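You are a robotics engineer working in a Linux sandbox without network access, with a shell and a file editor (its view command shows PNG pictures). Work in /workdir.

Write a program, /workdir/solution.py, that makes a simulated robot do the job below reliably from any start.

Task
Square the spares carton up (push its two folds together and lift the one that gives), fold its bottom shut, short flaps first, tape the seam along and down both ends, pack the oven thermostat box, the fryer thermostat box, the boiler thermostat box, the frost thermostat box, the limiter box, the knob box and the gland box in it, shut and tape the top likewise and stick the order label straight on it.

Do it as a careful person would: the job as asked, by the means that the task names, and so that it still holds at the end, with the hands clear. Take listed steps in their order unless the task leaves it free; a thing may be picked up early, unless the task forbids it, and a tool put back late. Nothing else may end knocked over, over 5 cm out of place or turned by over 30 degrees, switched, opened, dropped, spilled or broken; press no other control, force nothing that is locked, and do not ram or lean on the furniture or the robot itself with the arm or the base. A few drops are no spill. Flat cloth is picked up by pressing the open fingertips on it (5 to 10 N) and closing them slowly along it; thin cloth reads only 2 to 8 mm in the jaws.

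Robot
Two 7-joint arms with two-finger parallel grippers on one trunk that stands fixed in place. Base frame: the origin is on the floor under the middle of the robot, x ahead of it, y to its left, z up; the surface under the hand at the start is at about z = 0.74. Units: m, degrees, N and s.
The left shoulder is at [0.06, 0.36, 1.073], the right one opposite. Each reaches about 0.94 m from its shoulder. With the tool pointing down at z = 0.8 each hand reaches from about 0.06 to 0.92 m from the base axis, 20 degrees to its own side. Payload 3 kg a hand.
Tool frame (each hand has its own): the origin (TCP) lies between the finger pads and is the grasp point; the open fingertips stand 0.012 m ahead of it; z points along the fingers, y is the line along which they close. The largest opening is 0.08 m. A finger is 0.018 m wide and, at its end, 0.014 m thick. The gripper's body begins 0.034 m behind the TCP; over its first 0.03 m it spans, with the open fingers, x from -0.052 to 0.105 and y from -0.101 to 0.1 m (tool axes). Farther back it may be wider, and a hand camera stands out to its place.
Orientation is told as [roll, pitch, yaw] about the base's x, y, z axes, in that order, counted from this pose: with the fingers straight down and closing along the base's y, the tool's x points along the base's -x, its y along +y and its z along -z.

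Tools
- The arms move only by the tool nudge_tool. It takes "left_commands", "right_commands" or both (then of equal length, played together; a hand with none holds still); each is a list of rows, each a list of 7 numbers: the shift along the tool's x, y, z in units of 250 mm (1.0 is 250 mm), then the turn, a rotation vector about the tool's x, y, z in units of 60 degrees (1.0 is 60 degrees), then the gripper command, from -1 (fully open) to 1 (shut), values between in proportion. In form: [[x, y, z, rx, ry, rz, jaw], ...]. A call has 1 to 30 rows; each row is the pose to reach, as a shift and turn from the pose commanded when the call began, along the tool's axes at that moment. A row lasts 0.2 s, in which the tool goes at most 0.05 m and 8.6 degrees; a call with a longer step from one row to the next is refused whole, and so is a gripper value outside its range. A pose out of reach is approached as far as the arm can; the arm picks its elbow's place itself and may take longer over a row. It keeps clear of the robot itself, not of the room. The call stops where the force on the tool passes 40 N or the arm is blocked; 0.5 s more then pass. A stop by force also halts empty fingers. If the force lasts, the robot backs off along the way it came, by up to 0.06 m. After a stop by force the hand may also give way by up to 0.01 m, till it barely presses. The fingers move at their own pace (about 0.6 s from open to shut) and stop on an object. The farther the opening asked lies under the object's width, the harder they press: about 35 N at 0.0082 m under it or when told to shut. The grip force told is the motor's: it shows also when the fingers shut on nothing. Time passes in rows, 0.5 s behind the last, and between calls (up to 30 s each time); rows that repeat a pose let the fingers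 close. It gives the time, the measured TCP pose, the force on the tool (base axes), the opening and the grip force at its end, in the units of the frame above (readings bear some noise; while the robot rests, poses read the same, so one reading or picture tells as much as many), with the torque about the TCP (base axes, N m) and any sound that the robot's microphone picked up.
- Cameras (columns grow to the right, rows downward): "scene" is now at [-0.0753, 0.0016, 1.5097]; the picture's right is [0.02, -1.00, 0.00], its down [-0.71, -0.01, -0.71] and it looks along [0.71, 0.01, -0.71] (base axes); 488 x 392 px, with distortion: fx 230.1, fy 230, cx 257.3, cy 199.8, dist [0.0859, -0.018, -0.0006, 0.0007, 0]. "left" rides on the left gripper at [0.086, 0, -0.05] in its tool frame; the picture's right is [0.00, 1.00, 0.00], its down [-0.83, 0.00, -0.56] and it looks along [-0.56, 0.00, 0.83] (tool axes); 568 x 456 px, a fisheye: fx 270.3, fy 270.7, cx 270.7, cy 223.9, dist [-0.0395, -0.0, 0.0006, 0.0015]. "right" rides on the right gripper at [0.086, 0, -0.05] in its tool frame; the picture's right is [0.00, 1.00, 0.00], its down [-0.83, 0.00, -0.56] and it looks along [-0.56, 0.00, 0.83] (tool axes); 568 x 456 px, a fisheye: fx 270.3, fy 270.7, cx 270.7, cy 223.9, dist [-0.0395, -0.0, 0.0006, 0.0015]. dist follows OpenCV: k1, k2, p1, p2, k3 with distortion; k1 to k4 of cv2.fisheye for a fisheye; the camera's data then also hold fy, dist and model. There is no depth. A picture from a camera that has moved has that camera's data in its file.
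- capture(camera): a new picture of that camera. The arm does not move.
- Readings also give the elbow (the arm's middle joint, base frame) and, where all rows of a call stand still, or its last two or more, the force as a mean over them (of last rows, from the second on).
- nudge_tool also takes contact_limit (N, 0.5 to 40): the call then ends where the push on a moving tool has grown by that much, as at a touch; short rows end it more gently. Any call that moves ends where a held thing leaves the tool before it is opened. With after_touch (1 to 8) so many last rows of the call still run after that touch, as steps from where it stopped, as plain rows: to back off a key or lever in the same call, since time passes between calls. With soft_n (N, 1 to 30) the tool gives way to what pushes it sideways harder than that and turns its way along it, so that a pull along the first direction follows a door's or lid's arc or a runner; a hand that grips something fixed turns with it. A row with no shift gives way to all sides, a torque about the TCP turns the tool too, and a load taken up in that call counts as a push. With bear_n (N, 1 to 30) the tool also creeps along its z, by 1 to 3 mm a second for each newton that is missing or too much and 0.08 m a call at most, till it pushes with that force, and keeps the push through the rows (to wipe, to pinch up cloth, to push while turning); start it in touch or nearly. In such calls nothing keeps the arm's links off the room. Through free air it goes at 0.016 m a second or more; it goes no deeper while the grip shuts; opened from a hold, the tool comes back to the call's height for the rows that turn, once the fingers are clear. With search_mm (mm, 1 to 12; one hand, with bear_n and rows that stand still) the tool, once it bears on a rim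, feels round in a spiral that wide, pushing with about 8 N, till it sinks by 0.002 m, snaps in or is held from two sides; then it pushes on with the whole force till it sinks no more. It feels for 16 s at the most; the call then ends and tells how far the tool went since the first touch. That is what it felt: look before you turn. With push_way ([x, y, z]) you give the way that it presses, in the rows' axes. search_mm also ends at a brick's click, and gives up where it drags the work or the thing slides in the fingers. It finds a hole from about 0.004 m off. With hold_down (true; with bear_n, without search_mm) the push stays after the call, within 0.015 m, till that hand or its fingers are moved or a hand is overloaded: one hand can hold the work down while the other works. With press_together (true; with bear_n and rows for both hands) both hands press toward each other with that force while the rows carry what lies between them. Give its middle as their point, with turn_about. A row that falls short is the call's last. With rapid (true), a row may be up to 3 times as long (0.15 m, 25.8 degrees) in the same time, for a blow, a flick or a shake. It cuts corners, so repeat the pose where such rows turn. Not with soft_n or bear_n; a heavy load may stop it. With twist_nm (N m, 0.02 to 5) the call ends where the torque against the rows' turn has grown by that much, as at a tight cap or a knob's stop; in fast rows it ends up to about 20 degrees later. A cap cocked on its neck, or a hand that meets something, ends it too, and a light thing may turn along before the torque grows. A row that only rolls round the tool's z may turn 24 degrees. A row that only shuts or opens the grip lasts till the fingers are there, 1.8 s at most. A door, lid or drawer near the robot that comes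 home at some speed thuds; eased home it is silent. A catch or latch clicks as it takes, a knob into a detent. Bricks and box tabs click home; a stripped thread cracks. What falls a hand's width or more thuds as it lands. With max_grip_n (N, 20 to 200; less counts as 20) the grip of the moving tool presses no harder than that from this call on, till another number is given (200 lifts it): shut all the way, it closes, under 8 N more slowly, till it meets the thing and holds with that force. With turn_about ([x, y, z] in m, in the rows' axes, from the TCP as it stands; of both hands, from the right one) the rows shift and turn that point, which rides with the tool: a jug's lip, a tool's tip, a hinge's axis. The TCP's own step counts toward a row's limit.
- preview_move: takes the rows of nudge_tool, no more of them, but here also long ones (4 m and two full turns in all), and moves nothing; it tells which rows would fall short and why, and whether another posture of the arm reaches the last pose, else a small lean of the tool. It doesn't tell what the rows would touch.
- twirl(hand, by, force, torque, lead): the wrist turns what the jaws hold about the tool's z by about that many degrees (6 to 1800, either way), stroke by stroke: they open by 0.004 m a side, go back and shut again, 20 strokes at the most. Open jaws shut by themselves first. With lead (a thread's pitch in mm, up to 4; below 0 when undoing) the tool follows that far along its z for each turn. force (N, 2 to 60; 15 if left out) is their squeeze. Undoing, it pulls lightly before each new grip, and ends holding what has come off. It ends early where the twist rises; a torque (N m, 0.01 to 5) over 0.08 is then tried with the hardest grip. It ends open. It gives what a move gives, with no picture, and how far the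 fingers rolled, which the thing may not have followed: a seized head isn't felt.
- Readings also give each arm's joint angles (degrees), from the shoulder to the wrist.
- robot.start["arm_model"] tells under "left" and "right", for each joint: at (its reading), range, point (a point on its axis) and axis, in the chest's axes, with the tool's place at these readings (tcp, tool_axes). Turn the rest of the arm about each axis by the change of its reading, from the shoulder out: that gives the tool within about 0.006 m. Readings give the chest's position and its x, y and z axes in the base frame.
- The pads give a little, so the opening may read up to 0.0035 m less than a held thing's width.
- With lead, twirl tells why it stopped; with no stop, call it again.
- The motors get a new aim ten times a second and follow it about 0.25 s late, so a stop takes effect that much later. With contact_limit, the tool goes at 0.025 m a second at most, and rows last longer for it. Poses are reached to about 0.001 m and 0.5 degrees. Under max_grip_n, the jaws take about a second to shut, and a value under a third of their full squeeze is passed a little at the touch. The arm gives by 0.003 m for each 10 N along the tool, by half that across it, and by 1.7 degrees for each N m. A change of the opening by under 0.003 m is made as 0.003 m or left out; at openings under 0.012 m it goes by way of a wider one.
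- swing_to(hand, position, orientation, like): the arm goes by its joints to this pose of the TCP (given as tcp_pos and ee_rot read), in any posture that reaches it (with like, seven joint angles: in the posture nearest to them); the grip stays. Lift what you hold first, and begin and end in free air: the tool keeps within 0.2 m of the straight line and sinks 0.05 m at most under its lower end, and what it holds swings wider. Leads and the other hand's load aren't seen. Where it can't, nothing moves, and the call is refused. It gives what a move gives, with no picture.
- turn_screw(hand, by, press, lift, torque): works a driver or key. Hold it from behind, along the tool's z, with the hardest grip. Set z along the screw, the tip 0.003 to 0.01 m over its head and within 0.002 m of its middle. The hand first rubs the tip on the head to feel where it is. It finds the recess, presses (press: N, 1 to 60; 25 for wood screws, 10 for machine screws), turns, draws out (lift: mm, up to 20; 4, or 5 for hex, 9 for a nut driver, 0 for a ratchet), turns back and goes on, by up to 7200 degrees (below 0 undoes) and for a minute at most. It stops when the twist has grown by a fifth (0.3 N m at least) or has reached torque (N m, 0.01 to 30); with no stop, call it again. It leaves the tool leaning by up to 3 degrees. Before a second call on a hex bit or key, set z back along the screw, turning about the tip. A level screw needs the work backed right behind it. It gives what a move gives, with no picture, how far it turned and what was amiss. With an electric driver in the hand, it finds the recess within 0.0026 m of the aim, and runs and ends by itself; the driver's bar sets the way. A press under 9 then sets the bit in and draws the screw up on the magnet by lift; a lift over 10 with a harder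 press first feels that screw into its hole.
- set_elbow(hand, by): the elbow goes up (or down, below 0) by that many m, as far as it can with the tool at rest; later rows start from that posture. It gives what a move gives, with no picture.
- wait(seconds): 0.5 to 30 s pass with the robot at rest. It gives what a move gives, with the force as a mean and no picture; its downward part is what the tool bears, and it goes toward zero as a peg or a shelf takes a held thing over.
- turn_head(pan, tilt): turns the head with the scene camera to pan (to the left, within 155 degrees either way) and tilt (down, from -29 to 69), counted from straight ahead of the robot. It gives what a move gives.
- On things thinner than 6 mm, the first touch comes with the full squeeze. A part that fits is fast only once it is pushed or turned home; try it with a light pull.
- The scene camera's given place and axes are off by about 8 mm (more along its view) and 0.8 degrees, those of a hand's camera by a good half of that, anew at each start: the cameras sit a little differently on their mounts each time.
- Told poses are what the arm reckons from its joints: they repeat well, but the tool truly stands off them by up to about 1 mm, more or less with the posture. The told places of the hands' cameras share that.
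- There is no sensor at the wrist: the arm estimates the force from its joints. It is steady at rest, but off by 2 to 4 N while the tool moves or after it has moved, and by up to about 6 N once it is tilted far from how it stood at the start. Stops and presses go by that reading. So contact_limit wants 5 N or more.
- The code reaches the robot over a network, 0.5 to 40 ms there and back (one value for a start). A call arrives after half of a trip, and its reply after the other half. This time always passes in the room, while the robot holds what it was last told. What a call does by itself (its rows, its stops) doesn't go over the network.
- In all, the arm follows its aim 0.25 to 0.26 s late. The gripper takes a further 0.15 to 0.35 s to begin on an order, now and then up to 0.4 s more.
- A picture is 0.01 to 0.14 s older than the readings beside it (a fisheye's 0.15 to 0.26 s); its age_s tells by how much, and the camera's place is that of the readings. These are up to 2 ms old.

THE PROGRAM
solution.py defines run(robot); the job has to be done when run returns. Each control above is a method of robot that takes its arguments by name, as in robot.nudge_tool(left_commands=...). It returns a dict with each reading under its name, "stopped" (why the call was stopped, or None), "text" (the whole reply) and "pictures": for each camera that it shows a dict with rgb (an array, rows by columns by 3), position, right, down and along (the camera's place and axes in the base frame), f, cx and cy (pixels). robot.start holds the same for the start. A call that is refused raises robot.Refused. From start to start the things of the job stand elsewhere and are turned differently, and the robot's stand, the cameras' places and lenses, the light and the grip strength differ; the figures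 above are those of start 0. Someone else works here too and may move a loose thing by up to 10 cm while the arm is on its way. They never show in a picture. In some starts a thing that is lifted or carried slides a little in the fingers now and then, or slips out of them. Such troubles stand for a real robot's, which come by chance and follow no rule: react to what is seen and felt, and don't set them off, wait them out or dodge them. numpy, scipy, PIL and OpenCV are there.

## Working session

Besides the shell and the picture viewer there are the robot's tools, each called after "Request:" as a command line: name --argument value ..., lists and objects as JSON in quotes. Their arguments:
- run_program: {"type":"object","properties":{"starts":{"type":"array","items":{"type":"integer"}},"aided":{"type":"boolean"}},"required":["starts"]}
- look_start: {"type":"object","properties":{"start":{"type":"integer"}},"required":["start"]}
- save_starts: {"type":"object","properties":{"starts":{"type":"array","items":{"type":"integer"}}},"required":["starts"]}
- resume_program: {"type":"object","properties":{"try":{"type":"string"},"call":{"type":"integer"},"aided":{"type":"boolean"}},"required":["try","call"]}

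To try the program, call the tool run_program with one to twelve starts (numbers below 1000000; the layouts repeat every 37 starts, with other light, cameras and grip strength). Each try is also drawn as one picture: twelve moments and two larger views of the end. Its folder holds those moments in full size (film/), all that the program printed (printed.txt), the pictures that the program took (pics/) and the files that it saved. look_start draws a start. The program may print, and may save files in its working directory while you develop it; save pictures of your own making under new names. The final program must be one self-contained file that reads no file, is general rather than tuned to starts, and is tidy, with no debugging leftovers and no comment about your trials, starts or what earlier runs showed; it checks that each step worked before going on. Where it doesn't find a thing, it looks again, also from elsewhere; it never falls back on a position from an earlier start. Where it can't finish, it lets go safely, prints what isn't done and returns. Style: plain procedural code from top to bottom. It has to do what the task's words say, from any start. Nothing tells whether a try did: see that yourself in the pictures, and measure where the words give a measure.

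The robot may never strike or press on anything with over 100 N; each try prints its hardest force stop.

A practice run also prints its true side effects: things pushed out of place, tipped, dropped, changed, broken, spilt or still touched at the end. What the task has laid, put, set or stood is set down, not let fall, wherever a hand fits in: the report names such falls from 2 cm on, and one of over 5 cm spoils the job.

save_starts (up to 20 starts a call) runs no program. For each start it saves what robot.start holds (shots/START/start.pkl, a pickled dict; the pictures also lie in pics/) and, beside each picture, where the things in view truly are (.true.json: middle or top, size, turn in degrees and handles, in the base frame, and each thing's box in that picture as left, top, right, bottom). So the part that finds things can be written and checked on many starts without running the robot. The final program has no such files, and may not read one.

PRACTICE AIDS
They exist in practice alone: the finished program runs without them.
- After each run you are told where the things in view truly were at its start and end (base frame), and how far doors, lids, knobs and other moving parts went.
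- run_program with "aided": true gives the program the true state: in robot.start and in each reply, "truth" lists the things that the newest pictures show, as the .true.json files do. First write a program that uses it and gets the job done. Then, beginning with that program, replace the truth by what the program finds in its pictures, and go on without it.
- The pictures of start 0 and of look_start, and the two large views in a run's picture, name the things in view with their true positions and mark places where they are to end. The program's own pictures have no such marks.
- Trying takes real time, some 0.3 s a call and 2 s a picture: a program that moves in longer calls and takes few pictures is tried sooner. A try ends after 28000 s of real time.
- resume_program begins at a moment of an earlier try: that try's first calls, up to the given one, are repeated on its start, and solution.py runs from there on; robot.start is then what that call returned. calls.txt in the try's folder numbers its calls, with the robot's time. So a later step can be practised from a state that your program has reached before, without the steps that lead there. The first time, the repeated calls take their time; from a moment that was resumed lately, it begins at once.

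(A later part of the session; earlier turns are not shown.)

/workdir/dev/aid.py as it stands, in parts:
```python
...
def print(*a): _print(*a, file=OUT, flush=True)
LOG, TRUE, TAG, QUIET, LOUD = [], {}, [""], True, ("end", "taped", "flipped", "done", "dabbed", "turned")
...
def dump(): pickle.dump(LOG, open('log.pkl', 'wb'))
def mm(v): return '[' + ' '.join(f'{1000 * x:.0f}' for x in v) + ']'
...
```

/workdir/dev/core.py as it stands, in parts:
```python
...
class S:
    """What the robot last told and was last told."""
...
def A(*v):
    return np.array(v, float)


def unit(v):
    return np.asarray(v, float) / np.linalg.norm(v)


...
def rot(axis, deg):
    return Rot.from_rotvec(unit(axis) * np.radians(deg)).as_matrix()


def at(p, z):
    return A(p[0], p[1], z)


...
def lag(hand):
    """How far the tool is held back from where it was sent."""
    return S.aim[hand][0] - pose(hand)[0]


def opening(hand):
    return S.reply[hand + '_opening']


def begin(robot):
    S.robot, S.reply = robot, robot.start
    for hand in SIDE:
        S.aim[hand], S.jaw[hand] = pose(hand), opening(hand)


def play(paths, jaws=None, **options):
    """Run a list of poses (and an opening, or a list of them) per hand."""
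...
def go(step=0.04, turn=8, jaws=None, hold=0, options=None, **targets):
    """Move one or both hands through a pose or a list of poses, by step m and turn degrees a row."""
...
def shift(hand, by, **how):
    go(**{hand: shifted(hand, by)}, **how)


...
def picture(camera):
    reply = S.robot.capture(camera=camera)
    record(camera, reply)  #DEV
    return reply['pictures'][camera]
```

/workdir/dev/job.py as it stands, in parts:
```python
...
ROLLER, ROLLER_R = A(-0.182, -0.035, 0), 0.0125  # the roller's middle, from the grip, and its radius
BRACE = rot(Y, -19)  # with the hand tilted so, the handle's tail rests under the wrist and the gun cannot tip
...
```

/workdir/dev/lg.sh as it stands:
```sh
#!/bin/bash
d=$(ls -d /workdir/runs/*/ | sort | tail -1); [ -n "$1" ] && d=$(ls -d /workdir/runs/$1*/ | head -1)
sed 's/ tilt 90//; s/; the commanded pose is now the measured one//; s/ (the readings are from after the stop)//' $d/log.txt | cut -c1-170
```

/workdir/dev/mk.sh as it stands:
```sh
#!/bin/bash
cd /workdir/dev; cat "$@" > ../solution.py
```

Request:
resume_program --try "086_start21" --call 116 --aided true

```text
start 21: the program ran to its end; ended at 189 s after 3 calls; force stops 0; side effects: none; picture: runs/087_start21/film.png
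truly, at the start (base frame, m): spares carton middle [0.612, 0.074, 0.742], turned -66.0 degrees; oven thermostat box middle [0.581, 0.502, 0.76], turned 161.0 degrees; spares carton inside top [0.571, 0.056, 0.828], turned -66.0 degrees; fryer thermostat box middle [0.691, 0.321, 0.76], turned -162.0 degrees; boiler thermostat box middle [0.914, 0.342, 0.76], turned -83.0 degrees; frost thermostat box middle [0.689, 0.47, 0.76], turned -54.0 degrees; limiter box middle [0.561, 0.381, 0.758], turned -102.0 degrees; knob box middle [0.793, 0.3, 0.761], turned -109.0 degrees; gland box middle [0.832, 0.47, 0.755], turned 73.0 degrees; order label middle [0.663, -0.456, 0.815], turned -88.0 degrees; spares carton back bottom flap middle [0.597, -0.119, 0.752], turned to 0.0 degrees (shut 90.0, open 0.0); spares carton front bottom flap middle [0.527, 0.035, 0.742], turned to 0.0 degrees (shut 90.0, open 0.0); spares carton left bottom flap middle [0.516, 0.069, 0.749], turned to 0.0 degrees (shut 90.0, open 0.0); spares carton back wall middle [0.682, -0.081, 0.752], turned to 178.0 degrees (shut 90.0, open 0.0); spares carton left wall middle [0.598, 0.106, 0.749], turned to 2.0 degrees (shut 90.0, open 0.0); spares carton back top flap middle [0.768, -0.042, 0.752], turned to 0.0 degrees (shut 90.0, open 0.0)
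truly, at the end (base frame, m): spares carton middle [0.542, -0.002, 0.876], turned -95.0 degrees; oven thermostat box middle [0.581, 0.502, 0.76], turned 161.0 degrees; fryer thermostat box middle [0.691, 0.321, 0.76], turned -162.0 degrees; boiler thermostat box middle [0.52, 0.261, 0.76], turned 0.0 degrees; frost thermostat box middle [0.689, 0.47, 0.76], turned -54.0 degrees; limiter box middle [0.561, 0.381, 0.758], turned -102.0 degrees; knob box middle [0.793, 0.3, 0.761], turned -109.0 degrees; gland box middle [0.832, 0.47, 0.755], turned 73.0 degrees; order label middle [0.663, -0.456, 0.815], turned -88.0 degrees; spares carton right bottom flap middle [0.622, -0.088, 0.926], turned to 86.8 degrees (shut 90.0, open 0.0); spares carton right wall middle [0.618, -0.131, 0.876], turned to 89.8 degrees (shut 90.0, open 0.0); spares carton left wall middle [0.64, 0.112, 0.876], turned to 89.8 degrees (shut 90.0, open 0.0); spares carton left bottom flap middle [0.636, 0.069, 0.926], turned to 86.6 degrees (shut 90.0, open 0.0); spares carton front bottom flap middle [0.57, -0.004, 0.96], turned to 39.5 degrees (shut 90.0, open 0.0); spares carton back wall middle [0.715, -0.017, 0.876], turned to 90.2 degrees (shut 90.0, open 0.0); spares carton back bottom flap middle [0.686, -0.015, 0.959], turned to 43.0 degrees (shut 90.0, open 0.0)
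truly, parts that move: spares carton back bottom flap turns from 90 (shut) to 0 (open) degrees: 0 at the start, 0 to 90.3 on the way, 43 at the end; spares carton front bottom flap turns from 90 (shut) to 0 (open) degrees: 0 at the start, 0 to 90.3 on the way, 39.5 at the end; spares carton left bottom flap turns from 90 (shut) to 0 (open) degrees: 0 at the start, 0 to 99.3 on the way, 86.6 at the end; spares carton back wall turns from 90 (shut) to 0 (open) degrees: 178 at the start, 45 to 178 on the way, 90.2 at the end; spares carton left wall turns from 90 (shut) to 0 (open) degrees: 2 at the start, 2 to 135 on the way, 89.8 at the end; spares carton back top flap turns from 90 (shut) to 0 (open) degrees: 0 at the start, 0 to 0 on the way, 0 at the end; spares carton front top flap turns from 90 (shut) to 0 (open) degrees: 0 at the start, -2.4 to 0 on the way, -2.4 at the end; spares carton left top flap turns from 90 (shut) to 0 (open) degrees: 0 at the start, 0 to 0 on the way, 0 at the end
```

```bash
cd /workdir/dev; ./lg.sh; python3 lv.py 087 1.2 3 x
```

```text
(array([ 0.62897362, -0.00929553,  0.        ]), -95.0, 89.8) [753 120 914] [510 -108 913]
/workdir/runs/087_start21/ (547, 2046, 3)
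```

View /workdir/view/a.png

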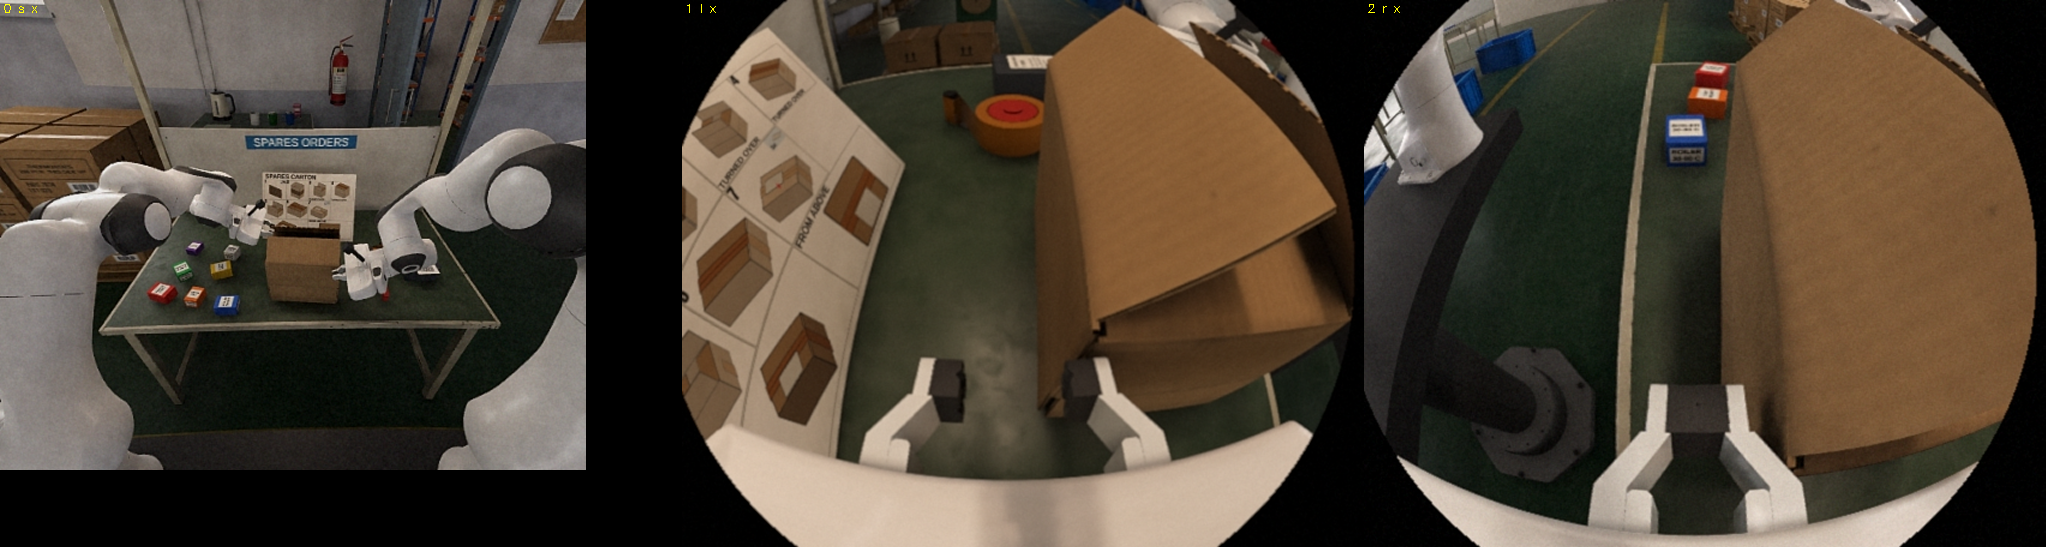

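```bash
cd /workdir/dev; tail -8 ../runs/086_start3/calls.txt | tr '\n' ';'; cat > c1.py <<'EOF'
def looking(eye, target, up=Z):
    d = unit(target - eye); r = unit(np.cross(d, up)); dn = np.cross(d, r)
    C = np.column_stack([A(0, 1, 0), A(-0.83, 0, -0.56), A(-0.56, 0, 0.83)]); u, _, v = np.linalg.svd(C); C = u @ v
    R = np.column_stack([r, dn, d]) @ C.T
    return eye - R @ A(0.086, 0, -0.05), R

def run(robot):
    begin(robot); S.jaw['right'] = 0
    try:
        shift('left', 0.06 * Z + 0.05 * Y, step=0.02)
        go(left=looking(A(0.44, 0.19, 0.93), A(0.49, -0.01, 0.80)), hold=2); TAG[0] = 'side'; picture('left')
        go(left=[looking(A(0.6, 0.25, 1.0), A(0.6, -0.01, 0.80)), looking(A(0.83, 0.19, 0.95), A(0.77, -0.01, 0.80))], hold=2); TAG[0] = 'side'; picture('left')
    except Trouble as e: print('TROUBLE', e)
    finally: dump()
EOF
./mk.sh core.py aid.py job.py pack.py label.py c1.py
```

```text
443 734.4 s nudge_tool;444 736.9 s nudge_tool;445 739.6 s nudge_tool;446 741.7 s nudge_tool;447 743.2 s nudge_tool;448 743.2 s capture;449 749.1 s nudge_tool;450 749.1 s capture;
```

Request:
resume_program --try "086_start3" --call 448 --aided true

```text
start 3: the program ran to its end; ended at 750 s after 4 calls; force stops 0; side effects: sp gun is still touched; picture: runs/088_start3/film.png
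truly, at the start (base frame, m): spares carton middle [0.541, 0.021, 0.742], turned -86.0 degrees; oven thermostat box middle [0.521, 0.266, 0.76], turned -95.0 degrees; spares carton inside top [0.496, 0.018, 0.828], turned -86.0 degrees; fryer thermostat box middle [0.631, 0.237, 0.76], turned -100.0 degrees; boiler thermostat box middle [0.757, 0.014, 0.76], turned 98.0 degrees; frost thermostat box middle [0.531, 0.356, 0.76], turned -173.0 degrees; limiter box middle [0.628, 0.341, 0.758], turned 80.0 degrees; knob box middle [0.79, 0.166, 0.761], turned -110.0 degrees; gland box middle [0.755, 0.395, 0.755], turned 13.0 degrees; order label middle [0.703, -0.528, 0.815], turned -93.0 degrees; spares carton back top flap middle [0.648, -0.141, 0.752], turned to 0.0 degrees (shut 90.0, open 0.0); spares carton back wall middle [0.554, -0.148, 0.752], turned to 178.0 degrees (shut 90.0, open 0.0); spares carton front top flap middle [0.634, 0.028, 0.742], turned to 0.0 degrees (shut 90.0, open 0.0); spares carton left top flap middle [0.628, 0.063, 0.749], turned to 0.0 degrees (shut 90.0, open 0.0); spares carton back bottom flap middle [0.46, -0.155, 0.752], turned to 0.0 degrees (shut 90.0, open 0.0); spares carton left wall middle [0.538, 0.056, 0.749], turned to 2.0 degrees (shut 90.0, open 0.0)
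truly, at the end (base frame, m): spares carton middle [0.635, 0.077, 0.792], turned 0.0 degrees; order label middle [0.703, -0.528, 0.815], turned -93.0 degrees; red tape gun middle [0.383, -0.009, 0.922], turned -1.0 degrees; spares carton front top flap middle [0.635, 0.034, 0.843], turned to 90.3 degrees (shut 90.0, open 0.0); spares carton left wall middle [0.513, -0.009, 0.792], turned to 89.9 degrees (shut 90.0, open 0.0); spares carton left top flap middle [0.556, -0.009, 0.839], turned to 90.0 degrees (shut 90.0, open 0.0); spares carton back top flap middle [0.635, -0.053, 0.843], turned to 90.2 degrees (shut 90.0, open 0.0); carton leaflet middle [1.035, 0.058, 0.873], turned -90.0 degrees
truly, parts that move: spares carton back top flap turns from 90 (shut) to 0 (open) degrees: 0 at the start, -25.2 to 90.3 on the way, 90.2 at the end; spares carton back wall turns from 90 (shut) to 0 (open) degrees: 178 at the start, 45 to 178 on the way, 90.1 at the end; spares carton front top flap turns from 90 (shut) to 0 (open) degrees: 0 at the start, -24.6 to 90.3 on the way, 90.3 at the end; spares carton left top flap turns from 90 (shut) to 0 (open) degrees: 0 at the start, 0 to 99.5 on the way, 90 at the end; spares carton back bottom flap turns from 90 (shut) to 0 (open) degrees: 0 at the start, 0 to 90.3 on the way, 90 at the end; spares carton left wall turns from 90 (shut) to 0 (open) degrees: 2 at the start, 2 to 135 on the way, 89.9 at the end; spares carton front bottom flap turns from 90 (shut) to 0 (open) degrees: 0 at the start, 0 to 90.3 on the way, 90 at the end; spares carton left bottom flap turns from 90 (shut) to 0 (open) degrees: 0 at the start, 0 to 99.4 on the way, 89.7 at the end
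```

```bash
cd /workdir/dev; ./lg.sh; python3 lv.py 088 2.5 2 side 120,60,440,360
```

```text
TROUBLE a pose is out of reach
/workdir/runs/088_start3/ (750, 1600, 3)
```

View /workdir/view/a.png

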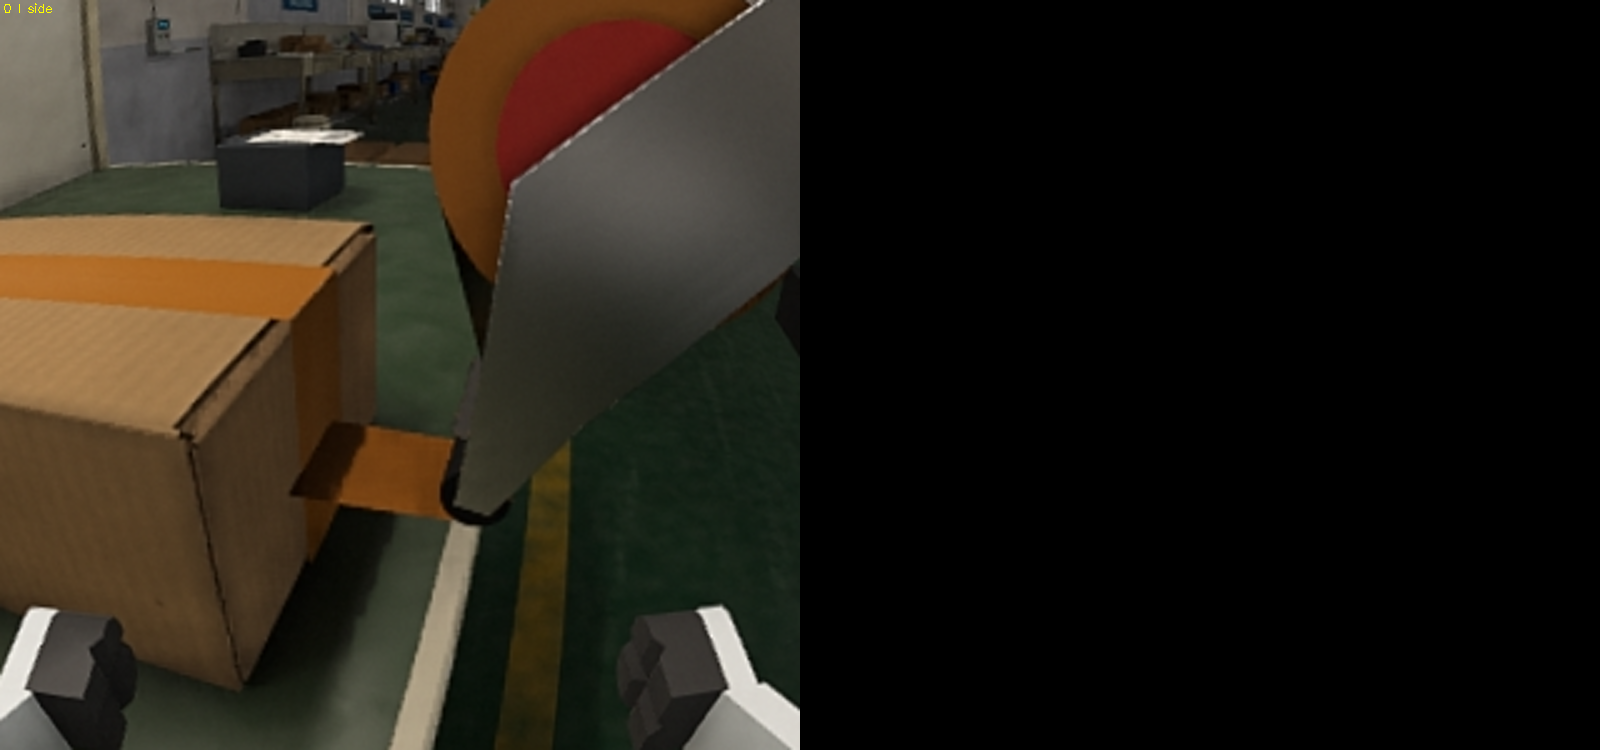

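```bash
cd /workdir/dev; cat > c1.py <<'EOF'
def looking(eye, target, up=Z):
    d = unit(target - eye); r = unit(np.cross(d, up)); dn = np.cross(d, r)
    C = np.column_stack([A(0, 1, 0), A(-0.83, 0, -0.56), A(-0.56, 0, 0.83)]); u, _, v = np.linalg.svd(C); C = u @ v
    R = np.column_stack([r, dn, d]) @ C.T
    return eye - R @ A(0.086, 0, -0.05), R

def run(robot):
    begin(robot); S.jaw['right'] = 0
    centre, top, along, leftward = A(0.636, -0.009, 0), 0.845, X, Y
    def gun(x, z, slope, sag):
        R = rot(leftward, -slope) @ np.column_stack([Z, along, leftward])
        return at(centre + x * along, top + z) - R @ ROLLER, R @ BRACE @ rot(Z, -sag)
    now = A(*NOW); S.aim['right'] = gun(*now); print(mm(lag('right')))
    def roll(*keys, step=0.005, sag=0.0):
        rows, S.heard = [], ''
        for key in np.column_stack([keys, np.full(len(keys), sag)]):
            count = max(np.linalg.norm(key[:2] - now[:2]) / step, abs(key[2:] - now[2:]).sum() / 5, 1)
            rows.extend(np.linspace(now, key, int(np.ceil(count)) + 1)[1:])
            now[:] = key
        play({'right': [gun(*row) for row in rows + rows[-1:]]})
        print('  ', np.round(now[:2] * 1000), np.round(now[2:]), opening('right'), np.round(1000 * lag('right'), 1), S.reply['right_ft_force'], S.heard[7:])
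    try:
        for key in KEYS: roll(key)
        roll((-0.184, now[1], now[2]))
        shift('left', 0.11 * Z + 0.05 * Y, step=0.02)
        go(left=looking(A(0.44, 0.19, 0.93), A(0.49, -0.01, 0.80)), hold=2); TAG[0] = 'side'; picture('left')
    except Trouble as e: print('TROUBLE', e)
    finally: dump()
NOW = (-0.1365, -0.051, 96, 0)
KEYS = [(-0.1365, -0.051, 62)] + [(-0.1365, -0.051 - 0.0005 * i, b) for i, b in enumerate((58, 54, 51, 48, 45, 42, 39, 36))] + [(-0.1365, -0.0545 - 0.003 * i, 36) for i in range(1, 6)]
EOF
./mk.sh core.py aid.py job.py pack.py label.py c1.py
```

```text
(no output)
```

Request:
resume_program --try "086_start3" --call 444 --aided false

```text
start 3: the program ran to its end; ended at 758 s after 18 calls; force stops 0; side effects: sp gun is still touched; picture: runs/089_start3/film.png
truly, at the start (base frame, m): spares carton middle [0.541, 0.021, 0.742], turned -86.0 degrees; oven thermostat box middle [0.521, 0.266, 0.76], turned -95.0 degrees; spares carton inside top [0.496, 0.018, 0.828], turned -86.0 degrees; fryer thermostat box middle [0.631, 0.237, 0.76], turned -100.0 degrees; boiler thermostat box middle [0.757, 0.014, 0.76], turned 98.0 degrees; frost thermostat box middle [0.531, 0.356, 0.76], turned -173.0 degrees; limiter box middle [0.628, 0.341, 0.758], turned 80.0 degrees; knob box middle [0.79, 0.166, 0.761], turned -110.0 degrees; gland box middle [0.755, 0.395, 0.755], turned 13.0 degrees; order label middle [0.703, -0.528, 0.815], turned -93.0 degrees; spares carton back top flap middle [0.648, -0.141, 0.752], turned to 0.0 degrees (shut 90.0, open 0.0); spares carton back wall middle [0.554, -0.148, 0.752], turned to 178.0 degrees (shut 90.0, open 0.0); spares carton front top flap middle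 [0.634, 0.028, 0.742], turned to 0.0 degrees (shut 90.0, open 0.0); spares carton left top flap middle [0.628, 0.063, 0.749], turned to 0.0 degrees (shut 90.0, open 0.0); spares carton back bottom flap middle [0.46, -0.155, 0.752], turned to 0.0 degrees (shut 90.0, open 0.0); spares carton left wall middle [0.538, 0.056, 0.749], turned to 2.0 degrees (shut 90.0, open 0.0)
truly, at the end (base frame, m): spares carton middle [0.635, 0.077, 0.792], turned 0.0 degrees; order label middle [0.703, -0.528, 0.815], turned -93.0 degrees; red tape gun middle [0.411, -0.008, 0.917], turned -1.0 degrees; spares carton left wall middle [0.513, -0.009, 0.792], turned to 89.9 degrees (shut 90.0, open 0.0); spares carton left top flap middle [0.556, -0.009, 0.839], turned to 90.0 degrees (shut 90.0, open 0.0); spares carton front top flap middle [0.635, 0.034, 0.843], turned to 90.3 degrees (shut 90.0, open 0.0); spares carton back top flap middle [0.635, -0.053, 0.843], turned to 90.2 degrees (shut 90.0, open 0.0)
truly, parts that move: spares carton back top flap turns from 90 (shut) to 0 (open) degrees: 0 at the start, -25.2 to 90.3 on the way, 90.2 at the end; spares carton back wall turns from 90 (shut) to 0 (open) degrees: 178 at the start, 45 to 178 on the way, 90.1 at the end; spares carton front top flap turns from 90 (shut) to 0 (open) degrees: 0 at the start, -24.6 to 90.3 on the way, 90.3 at the end; spares carton left top flap turns from 90 (shut) to 0 (open) degrees: 0 at the start, 0 to 99.5 on the way, 90 at the end; spares carton back bottom flap turns from 90 (shut) to 0 (open) degrees: 0 at the start, 0 to 90.3 on the way, 90 at the end; spares carton left wall turns from 90 (shut) to 0 (open) degrees: 2 at the start, 2 to 135 on the way, 89.9 at the end; spares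 carton front bottom flap turns from 90 (shut) to 0 (open) degrees: 0 at the start, 0 to 90.3 on the way, 90 at the end; spares carton left bottom flap turns from 90 (shut) to 0 (open) degrees: 0 at the start, 0 to 99.4 on the way, 89.7 at the end
```

```bash
cd /workdir/dev; ./lg.sh; python3 lv.py 089 1.5 1 side 120,60,440,360
```

```text
[2 0 -0]
   [-136.  -51.] [62.  0.] 0.0223 [ 0.8 -0.3 -0.1] [-0.2, 1.6, -4.3] snap, rip
   [-136.  -51.] [58.  0.] 0.0223 [ 0.6  0.  -0.3] [-0.7, 1.3, -3.3] 
   [-136.  -52.] [54.  0.] 0.0223 [-0.1  0.3 -0.5] [-1.6, 1.7, -3.4] 
   [-136.  -52.] [51.  0.] 0.0223 [-0.1 -0.2 -0.7] [-1.5, 1.5, -4.3] 
   [-136.  -52.] [48.  0.] 0.0223 [-0.6  0.  -0.3] [-0.6, 1.7, -3.9] 
   [-136.  -53.] [45.  0.] 0.0223 [-0.8  0.2 -0.9] [-0.2, 1.8, -4.2] 
   [-136.  -54.] [42.  0.] 0.0223 [-0.5 -0.2 -0.3] [-1.1, 1.6, -3.3] snap
   [-136.  -54.] [39.  0.] 0.0223 [ 0.2  0.  -0.2] [-0.9, 1.1, -3.7] 
   [-136.  -54.] [36.  0.] 0.0223 [ 0.7 -0.5 -0.7] [-2.9, 1.2, -2.4] 
   [-136.  -58.] [36.  0.] 0.0226 [ 1.5 -1.4 -1.5] [-6.3, 1.0, 1.8] 
   [-136.  -60.] [36.  0.] 0.0226 [ 2.2 -1.2 -1.9] [-8.1, 1.5, 3.4] 
   [-136.  -64.] [36.  0.] 0.0229 [ 2.2 -1.5 -2.5] [-9.3, 1.4, 3.6] 
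   [-136.  -66.] [36.  0.] 0.0235 [ 2.9 -1.6 -2.4] [-11.0, 1.3, 5.7] 
   [-136.  -70.] [36.  0.] 0.0238 [ 3.6 -1.9 -2.7] [-12.0, 1.5, 5.8] 
   [-184.  -70.] [36.  0.] 0.0232 [-0.4 -1.  -0.5] [0.3, 0.9, -4.3] 
/workdir/runs/089_start3/ (450, 480, 3)
```

View /workdir/view/a.png

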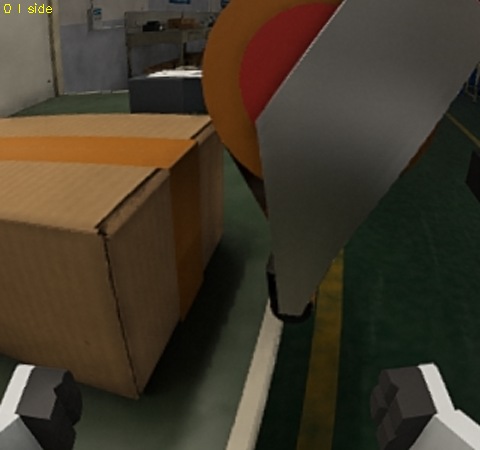

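```bash
cd /workdir/dev; ls -la; wc -l *.py; cat core.py
```

```text
total 312
drwxr-xr-x 2 agent agent  4096 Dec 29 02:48 .
drwxr-xr-x 8 agent agent  4096 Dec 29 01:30 ..
-rw-r--r-- 1 agent agent  5380 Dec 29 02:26 aid.py
-rw-r--r-- 1 agent agent  7836 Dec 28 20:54 base.py
-rw-r--r-- 1 agent agent  1788 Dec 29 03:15 c1.py
-rw-r--r-- 1 agent agent  2091 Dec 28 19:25 cam.py
-rw-r--r-- 1 agent agent  8222 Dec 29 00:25 core.py
-rw-r--r-- 1 agent agent  1189 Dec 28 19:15 e1.py
-rw-r--r-- 1 agent agent  1267 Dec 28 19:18 e2.py
-rw-r--r-- 1 agent agent   556 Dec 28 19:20 e3.py
-rw-r--r-- 1 agent agent   762 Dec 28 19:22 e4.py
-rw-r--r-- 1 agent agent  1227 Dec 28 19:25 e5.py
-rw-r--r-- 1 agent agent   970 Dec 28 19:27 e6.py
-rw-r--r-- 1 agent agent  1593 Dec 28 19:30 e7.py
-rw-r--r-- 1 agent agent  1471 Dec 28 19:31 e8.py
-rw-r--r-- 1 agent agent  1561 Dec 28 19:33 e9.py
-rw-r--r-- 1 agent agent   879 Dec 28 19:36 g1.py
-rw-r--r-- 1 agent agent  1581 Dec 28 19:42 g2.py
-rw-r--r-- 1 agent agent   482 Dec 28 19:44 g3.py
-rw-r--r-- 1 agent agent   757 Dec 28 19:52 g4.py
-rw-r--r-- 1 agent agent   549 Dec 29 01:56 gl.py
-rw-r--r-- 1 agent agent   269 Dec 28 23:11 gofl.py
-rw-r--r-- 1 agent agent  1017 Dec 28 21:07 gunlib.py
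-rw-r--r-- 1 agent agent 17076 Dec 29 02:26 job.py
-rw-r--r-- 1 agent agent   909 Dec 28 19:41 k1.py
-rw-r--r-- 1 agent agent  1107 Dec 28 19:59 k2.py
-rw-r--r-- 1 agent agent   928 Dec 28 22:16 k3.py
-rw-r--r-- 1 agent agent   447 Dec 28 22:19 k4.py
-rw-r--r-- 1 agent agent  1485 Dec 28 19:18 kin.py
-rw-r--r-- 1 agent agent  1532 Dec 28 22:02 l1.py
-rw-r--r-- 1 agent agent  1525 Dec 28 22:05 l2.py
-rw-r--r-- 1 agent agent  2900 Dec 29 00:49 label.py
-rwxr-xr-x 1 agent agent   252 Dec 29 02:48 lg.sh
-rw-r--r-- 1 agent agent  1676 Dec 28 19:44 lp.py
-rw-r--r-- 1 agent agent  1547 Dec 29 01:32 lv.py
-rwxr-xr-x 1 agent agent   279 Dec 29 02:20 m.sh
-rw-r--r-- 1 agent agent   343 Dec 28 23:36 m2.py
-rw-r--r-- 1 agent agent   745 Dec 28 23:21 m3.py
-rw-r--r-- 1 agent agent  3259 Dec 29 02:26 main.py
-rwxr-xr-x 1 agent agent    55 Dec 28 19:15 mk.sh
-rw-r--r-- 1 agent agent   934 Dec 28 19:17 mont.py
-rw-r--r-- 1 agent agent   481 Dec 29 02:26 o1.py
-rw-r--r-- 1 agent agent  1162 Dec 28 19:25 off.py
-rw-r--r-- 1 agent agent   667 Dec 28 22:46 offl.py
-rw-r--r-- 1 agent agent   563 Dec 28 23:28 p1.py
-rw-r--r-- 1 agent agent  1153 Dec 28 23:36 p2.py
-rw-r--r-- 1 agent agent  1048 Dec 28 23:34 p3.py
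-rw-r--r-- 1 agent agent 10615 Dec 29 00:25 pack.py
-rwxr-xr-x 1 agent agent   241 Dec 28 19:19 pr.sh
-rw-r--r-- 1 agent agent  1788 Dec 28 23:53 q1.py
-rw-r--r-- 1 agent agent  1105 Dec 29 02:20 r1.py
-rw-r--r-- 1 agent agent  1983 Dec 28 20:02 s1.py
-rw-r--r-- 1 agent agent  2663 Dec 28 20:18 s2.py
-rw-r--r-- 1 agent agent   796 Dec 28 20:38 s3.py
-rw-r--r-- 1 agent agent  1621 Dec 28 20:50 s4.py
-rw-r--r-- 1 agent agent  2600 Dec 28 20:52 s5.py
-rw-r--r-- 1 agent agent  1802 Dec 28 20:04 sq.py
-rw-r--r-- 1 agent agent  1069 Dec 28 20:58 t1.py
-rw-r--r-- 1 agent agent  1234 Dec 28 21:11 t2.py
-rw-r--r-- 1 agent agent  1707 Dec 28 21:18 t3.py
-rw-r--r-- 1 agent agent  1039 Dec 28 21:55 t4.py
-rw-r--r-- 1 agent agent   865 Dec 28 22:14 v1.py
-rw-r--r-- 1 agent agent  1864 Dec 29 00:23 w1.py
-rw-r--r-- 1 agent agent   810 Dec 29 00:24 w2.py
-rw-r--r-- 1 agent agent   818 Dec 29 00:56 w3.py
-rw-r--r-- 1 agent agent   828 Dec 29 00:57 x1.py
    86 aid.py
   126 base.py
    30 c1.py
    29 cam.py
   222 core.py
    22 e1.py
    20 e2.py
    11 e3.py
    13 e4.py
    22 e5.py
    18 e6.py
    24 e7.py
    24 e8.py
    27 e9.py
    19 g1.py
    30 g2.py
    12 g3.py
    16 g4.py
     8 gl.py
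     5 gofl.py
    17 gunlib.py
   342 job.py
    17 k1.py
    22 k2.py
    16 k3.py
    10 k4.py
    29 kin.py
    19 l1.py
    22 l2.py
    64 label.py
    24 lp.py
    24 lv.py
     9 m2.py
    15 m3.py
    56 main.py
    18 mont.py
     9 o1.py
    19 off.py
    16 offl.py
    12 p1.py
    20 p2.py
    15 p3.py
   215 pack.py
    24 q1.py
    18 r1.py
    25 s1.py
    34 s2.py
    14 s3.py
    22 s4.py
    32 s5.py
    26 sq.py
    12 t1.py
    21 t2.py
    24 t3.py
    17 t4.py
    12 v1.py
    31 w1.py
    14 w2.py
    14 w3.py
    10 x1.py
  2124 total
from collections import namedtuple
from itertools import islice, product

import cv2
import numpy as np
from scipy.optimize import least_squares
from scipy.spatial.transform import Rotation as Rot

X, Y, Z = np.eye(3)
DOWN = np.diag([-1.0, 1.0, -1.0])  # tool axes with the fingers down, closing along y
SIDE = {'left': 1, 'right': -1}
TABLE = 0.74


class Trouble(Exception):
    """A step did not work and cannot be put right."""


class S:
    """What the robot last told and was last told."""
    robot = reply = None
    aim, jaw, heard = {}, {}, ''


# ---------------------------------------------------------------- geometry

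def A(*v):
    return np.array(v, float)


def unit(v):
    return np.asarray(v, float) / np.linalg.norm(v)


def sin(deg):
    return np.sin(np.radians(deg))


def cos(deg):
    return np.cos(np.radians(deg))


def way(azimuth):
    return A(cos(azimuth), sin(azimuth), 0)


def azimuth(v):
    return np.degrees(np.arctan2(v[1], v[0]))


def near(angle, ref, period=360):
    """The equivalent of angle that lies nearest to ref."""
    return ref + (angle - ref + period / 2) % period - period / 2


def rot(axis, deg):
    return Rot.from_rotvec(unit(axis) * np.radians(deg)).as_matrix()


def at(p, z):
    return A(p[0], p[1], z)


def upright(yaw):
    """Tool axes with the fingers straight down; the camera looks toward this azimuth."""
    return rot(Z, yaw) @ DOWN


def leaning(inward, lean):
    """Tool axes with the fingers lean degrees from straight down toward inward, camera on top."""
    z, x = inward * sin(lean) - Z * cos(lean), inward * cos(lean) + Z * sin(lean)
    return np.column_stack([x, np.cross(z, x), z])


def touching(point, R, across=0.009, along=0.0):
    """The pose that puts an edge or corner of the fingertips on point."""
    return point - R @ A(across, along, 0.012), R


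def split(hand, R):
    """Tilt (a rotation vector) and twist (degrees, within the wrist's range) of a hand."""
    axis = np.cross(-Z, R[:, 2])
    size = np.linalg.norm(axis)
    tilt = axis / size * np.arctan2(size, -R[2, 2]) if size > 1e-9 else np.zeros(3)
    twist = azimuth((Rot.from_rotvec(-tilt).as_matrix() @ R @ DOWN)[:, 0])
    return tilt, near(twist, -SIDE[hand] * (55 if R[2, 2] < -0.52 else 20))


# ---------------------------------------------------------------- arms

def pose(hand):
    turn = Rot.from_euler('xyz', S.reply[hand + '_ee_rot'], degrees=True).as_matrix()
    return A(*S.reply[hand + '_tcp_pos']), turn @ DOWN


def lag(hand):
    """How far the tool is held back from where it was sent."""
    return S.aim[hand][0] - pose(hand)[0]


def opening(hand):
    return S.reply[hand + '_opening']


def begin(robot):
    S.robot, S.reply = robot, robot.start
    for hand in SIDE:
        S.aim[hand], S.jaw[hand] = pose(hand), opening(hand)


def play(paths, jaws=None, **options):
    """Run a list of poses (and an opening, or a list of them) per hand."""
    count = len(next(iter(paths.values())))
    widths = {hand: np.broadcast_to((jaws or {}).get(hand, S.jaw[hand]), count) for hand in paths}
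    wide = any(Rot.from_matrix(S.aim[hand][1].T @ R).magnitude() > 2.6 for hand in paths for _, R in paths[hand])
    size = 20 if wide else 30
    for first in range(0, count, size):
        part, rows = slice(first, first + size), {}
        for hand, path in paths.items():
            p0, R0 = S.aim[hand]
            rows[hand + '_commands'] = [
                [*(R0.T @ (p - p0) / 0.25).tolist(), *(Rot.from_matrix(R0.T @ R).as_rotvec(degrees=True) / 60).tolist(),
                 float(np.clip(1 - width / 0.04, -1, 1))] for (p, R), width in zip(path[part], widths[hand][part])]
            S.jaw[hand] = widths[hand][part][-1]
        S.reply = S.robot.nudge_tool(**rows, **options)
        lines = S.reply['text'].split('\n')
        S.heard += ''.join(line for line in lines if line.startswith('heard'))
        halt = S.reply['stopped'] or ('a pose is out of reach' if 'hand out of reach' in S.reply['text'] else None)
        for hand, path in paths.items():
            S.aim[hand] = pose(hand) if halt else path[part][-1]
        need(not halt, halt)


def go(step=0.04, turn=8, jaws=None, hold=0, options=None, **targets):
    """Move one or both hands through a pose or a list of poses, by step m and turn degrees a row."""
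    targets = {hand: t if isinstance(t, list) else [t] for hand, t in targets.items()}
    paths = {hand: [S.aim[hand]] for hand in targets}
    for leg in zip(*targets.values()):
        legs, rows = {}, 1
        for hand, (p1, R1) in zip(targets, leg):
            p0, R0 = paths[hand][-1]
            (t0, w0), (t1, w1) = split(hand, R0), split(hand, R1)
            legs[hand] = np.r_[p0, t0, w0], np.r_[p1, t1, w1]
            rows = max(rows, np.linalg.norm(p1 - p0) / step, (np.degrees(np.linalg.norm(t1 - t0)) + abs(w1 - w0)) / turn)
        for hand, (a, b) in legs.items():
            for v in np.linspace(a, b, int(np.ceil(rows - 1e-6)) + 1)[1:]:
                paths[hand].append((v[:3], Rot.from_rotvec(v[3:6]).as_matrix() @ upright(v[6])))
    play({hand: path[1:] + path[-1:] * hold for hand, path in paths.items()}, jaws, **(options or {}))


def both(poses, jaw=None, **how):
    """Move both hands through poses(hand)."""
    go(left=poses('left'), right=poses('right'), jaws=None if jaw is None else dict.fromkeys(SIDE, jaw), **how)


def shifted(hand, by):
    return S.aim[hand][0] + by, S.aim[hand][1]


def shift(hand, by, **how):
    go(**{hand: shifted(hand, by)}, **how)


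def grip(hand, width, rows=3, **options):
    play({hand: [S.aim[hand]] * rows}, {hand: width}, **options)


def need(fact, otherwise):
    if not fact:
        raise Trouble(otherwise)


def reach(hand, joints):
    """The tool's pose at these joint angles."""
    model = S.robot.start['arm_model'][hand]
    turns = Rot.from_rotvec(np.radians(joints - A(*model['at']))[:, None] * np.array(model['axis'])).as_matrix()
    R, p = np.eye(3), np.zeros(3)
    for turn, point in zip(turns, np.array(model['point'])):
        R, p = R @ turn, p + R @ (point - turn @ point)
    return R @ model['tcp'] + p + S.robot.start['chest position'], R @ np.array(model['tool_axes']).T


def posture(hand, p, R, swivel=0):
    """Joint angles for a pose with the elbow up and clear of the joints' ends, or None."""
    low, high = np.array(S.robot.start['arm_model'][hand]['range']).T
    side, (tilt, twist) = SIDE[hand], split(hand, R)
    bearing = -side * azimuth(p - A(0.06, side * 0.36, 0))
    guess = A(bearing, 25, 0, 110, -side * np.degrees(tilt[0]), 55, bearing + side * twist)

    def error(q):
        p1, R1 = reach(hand, q)
        cramped = np.maximum(0, 20 - np.minimum(q - low, high - q))
        return np.r_[1000 * (p - p1), 300 * Rot.from_matrix(R @ R1.T).as_rotvec(), 0.01 * (q[2] - swivel), 0.03 * cramped]

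    found = least_squares(error, np.clip(guess, low + 4, high - 4), bounds=(low + 3, high - 3), max_nfev=40)
    return found.x if np.linalg.norm(found.fun[:6]) < 1 else None


def settle(hand, swivel=0):
    """Bring the arm back to its usual posture if its elbow has wandered, or swing the elbow out by swivel degrees."""
    p, R = S.aim[hand]
    joints = posture(hand, p, R, swivel)
    if joints is not None and np.abs(joints - S.reply[hand + '_joint angles']).max() > (10 if swivel else 35):
        print('   settle', hand, np.round(S.reply[hand + '_joint angles']), np.round(joints))  #DEV
        S.reply = S.robot.swing_to(hand=hand, position=p.tolist(), like=joints.tolist(),
                                   orientation=Rot.from_matrix(R @ DOWN).as_euler('xyz', degrees=True).tolist())
        S.aim[hand] = pose(hand) if S.reply['stopped'] else (p, R)


def elbows_up(*hands):
    """Leaning a hand swings its elbow out until forearm and hand line up; this brings it back with the tool at rest."""
    for hand in hands or SIDE:
        if abs(S.reply[hand + '_joint angles'][2]) > 25:
            S.reply = S.robot.set_elbow(hand=hand, by=0.3)
            print('   elbow', hand, S.reply['stopped'], qq(), mm(lag(hand)))  #DEV


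def picture(camera):
    reply = S.robot.capture(camera=camera)
    record(camera, reply)  #DEV
    return reply['pictures'][camera]
```

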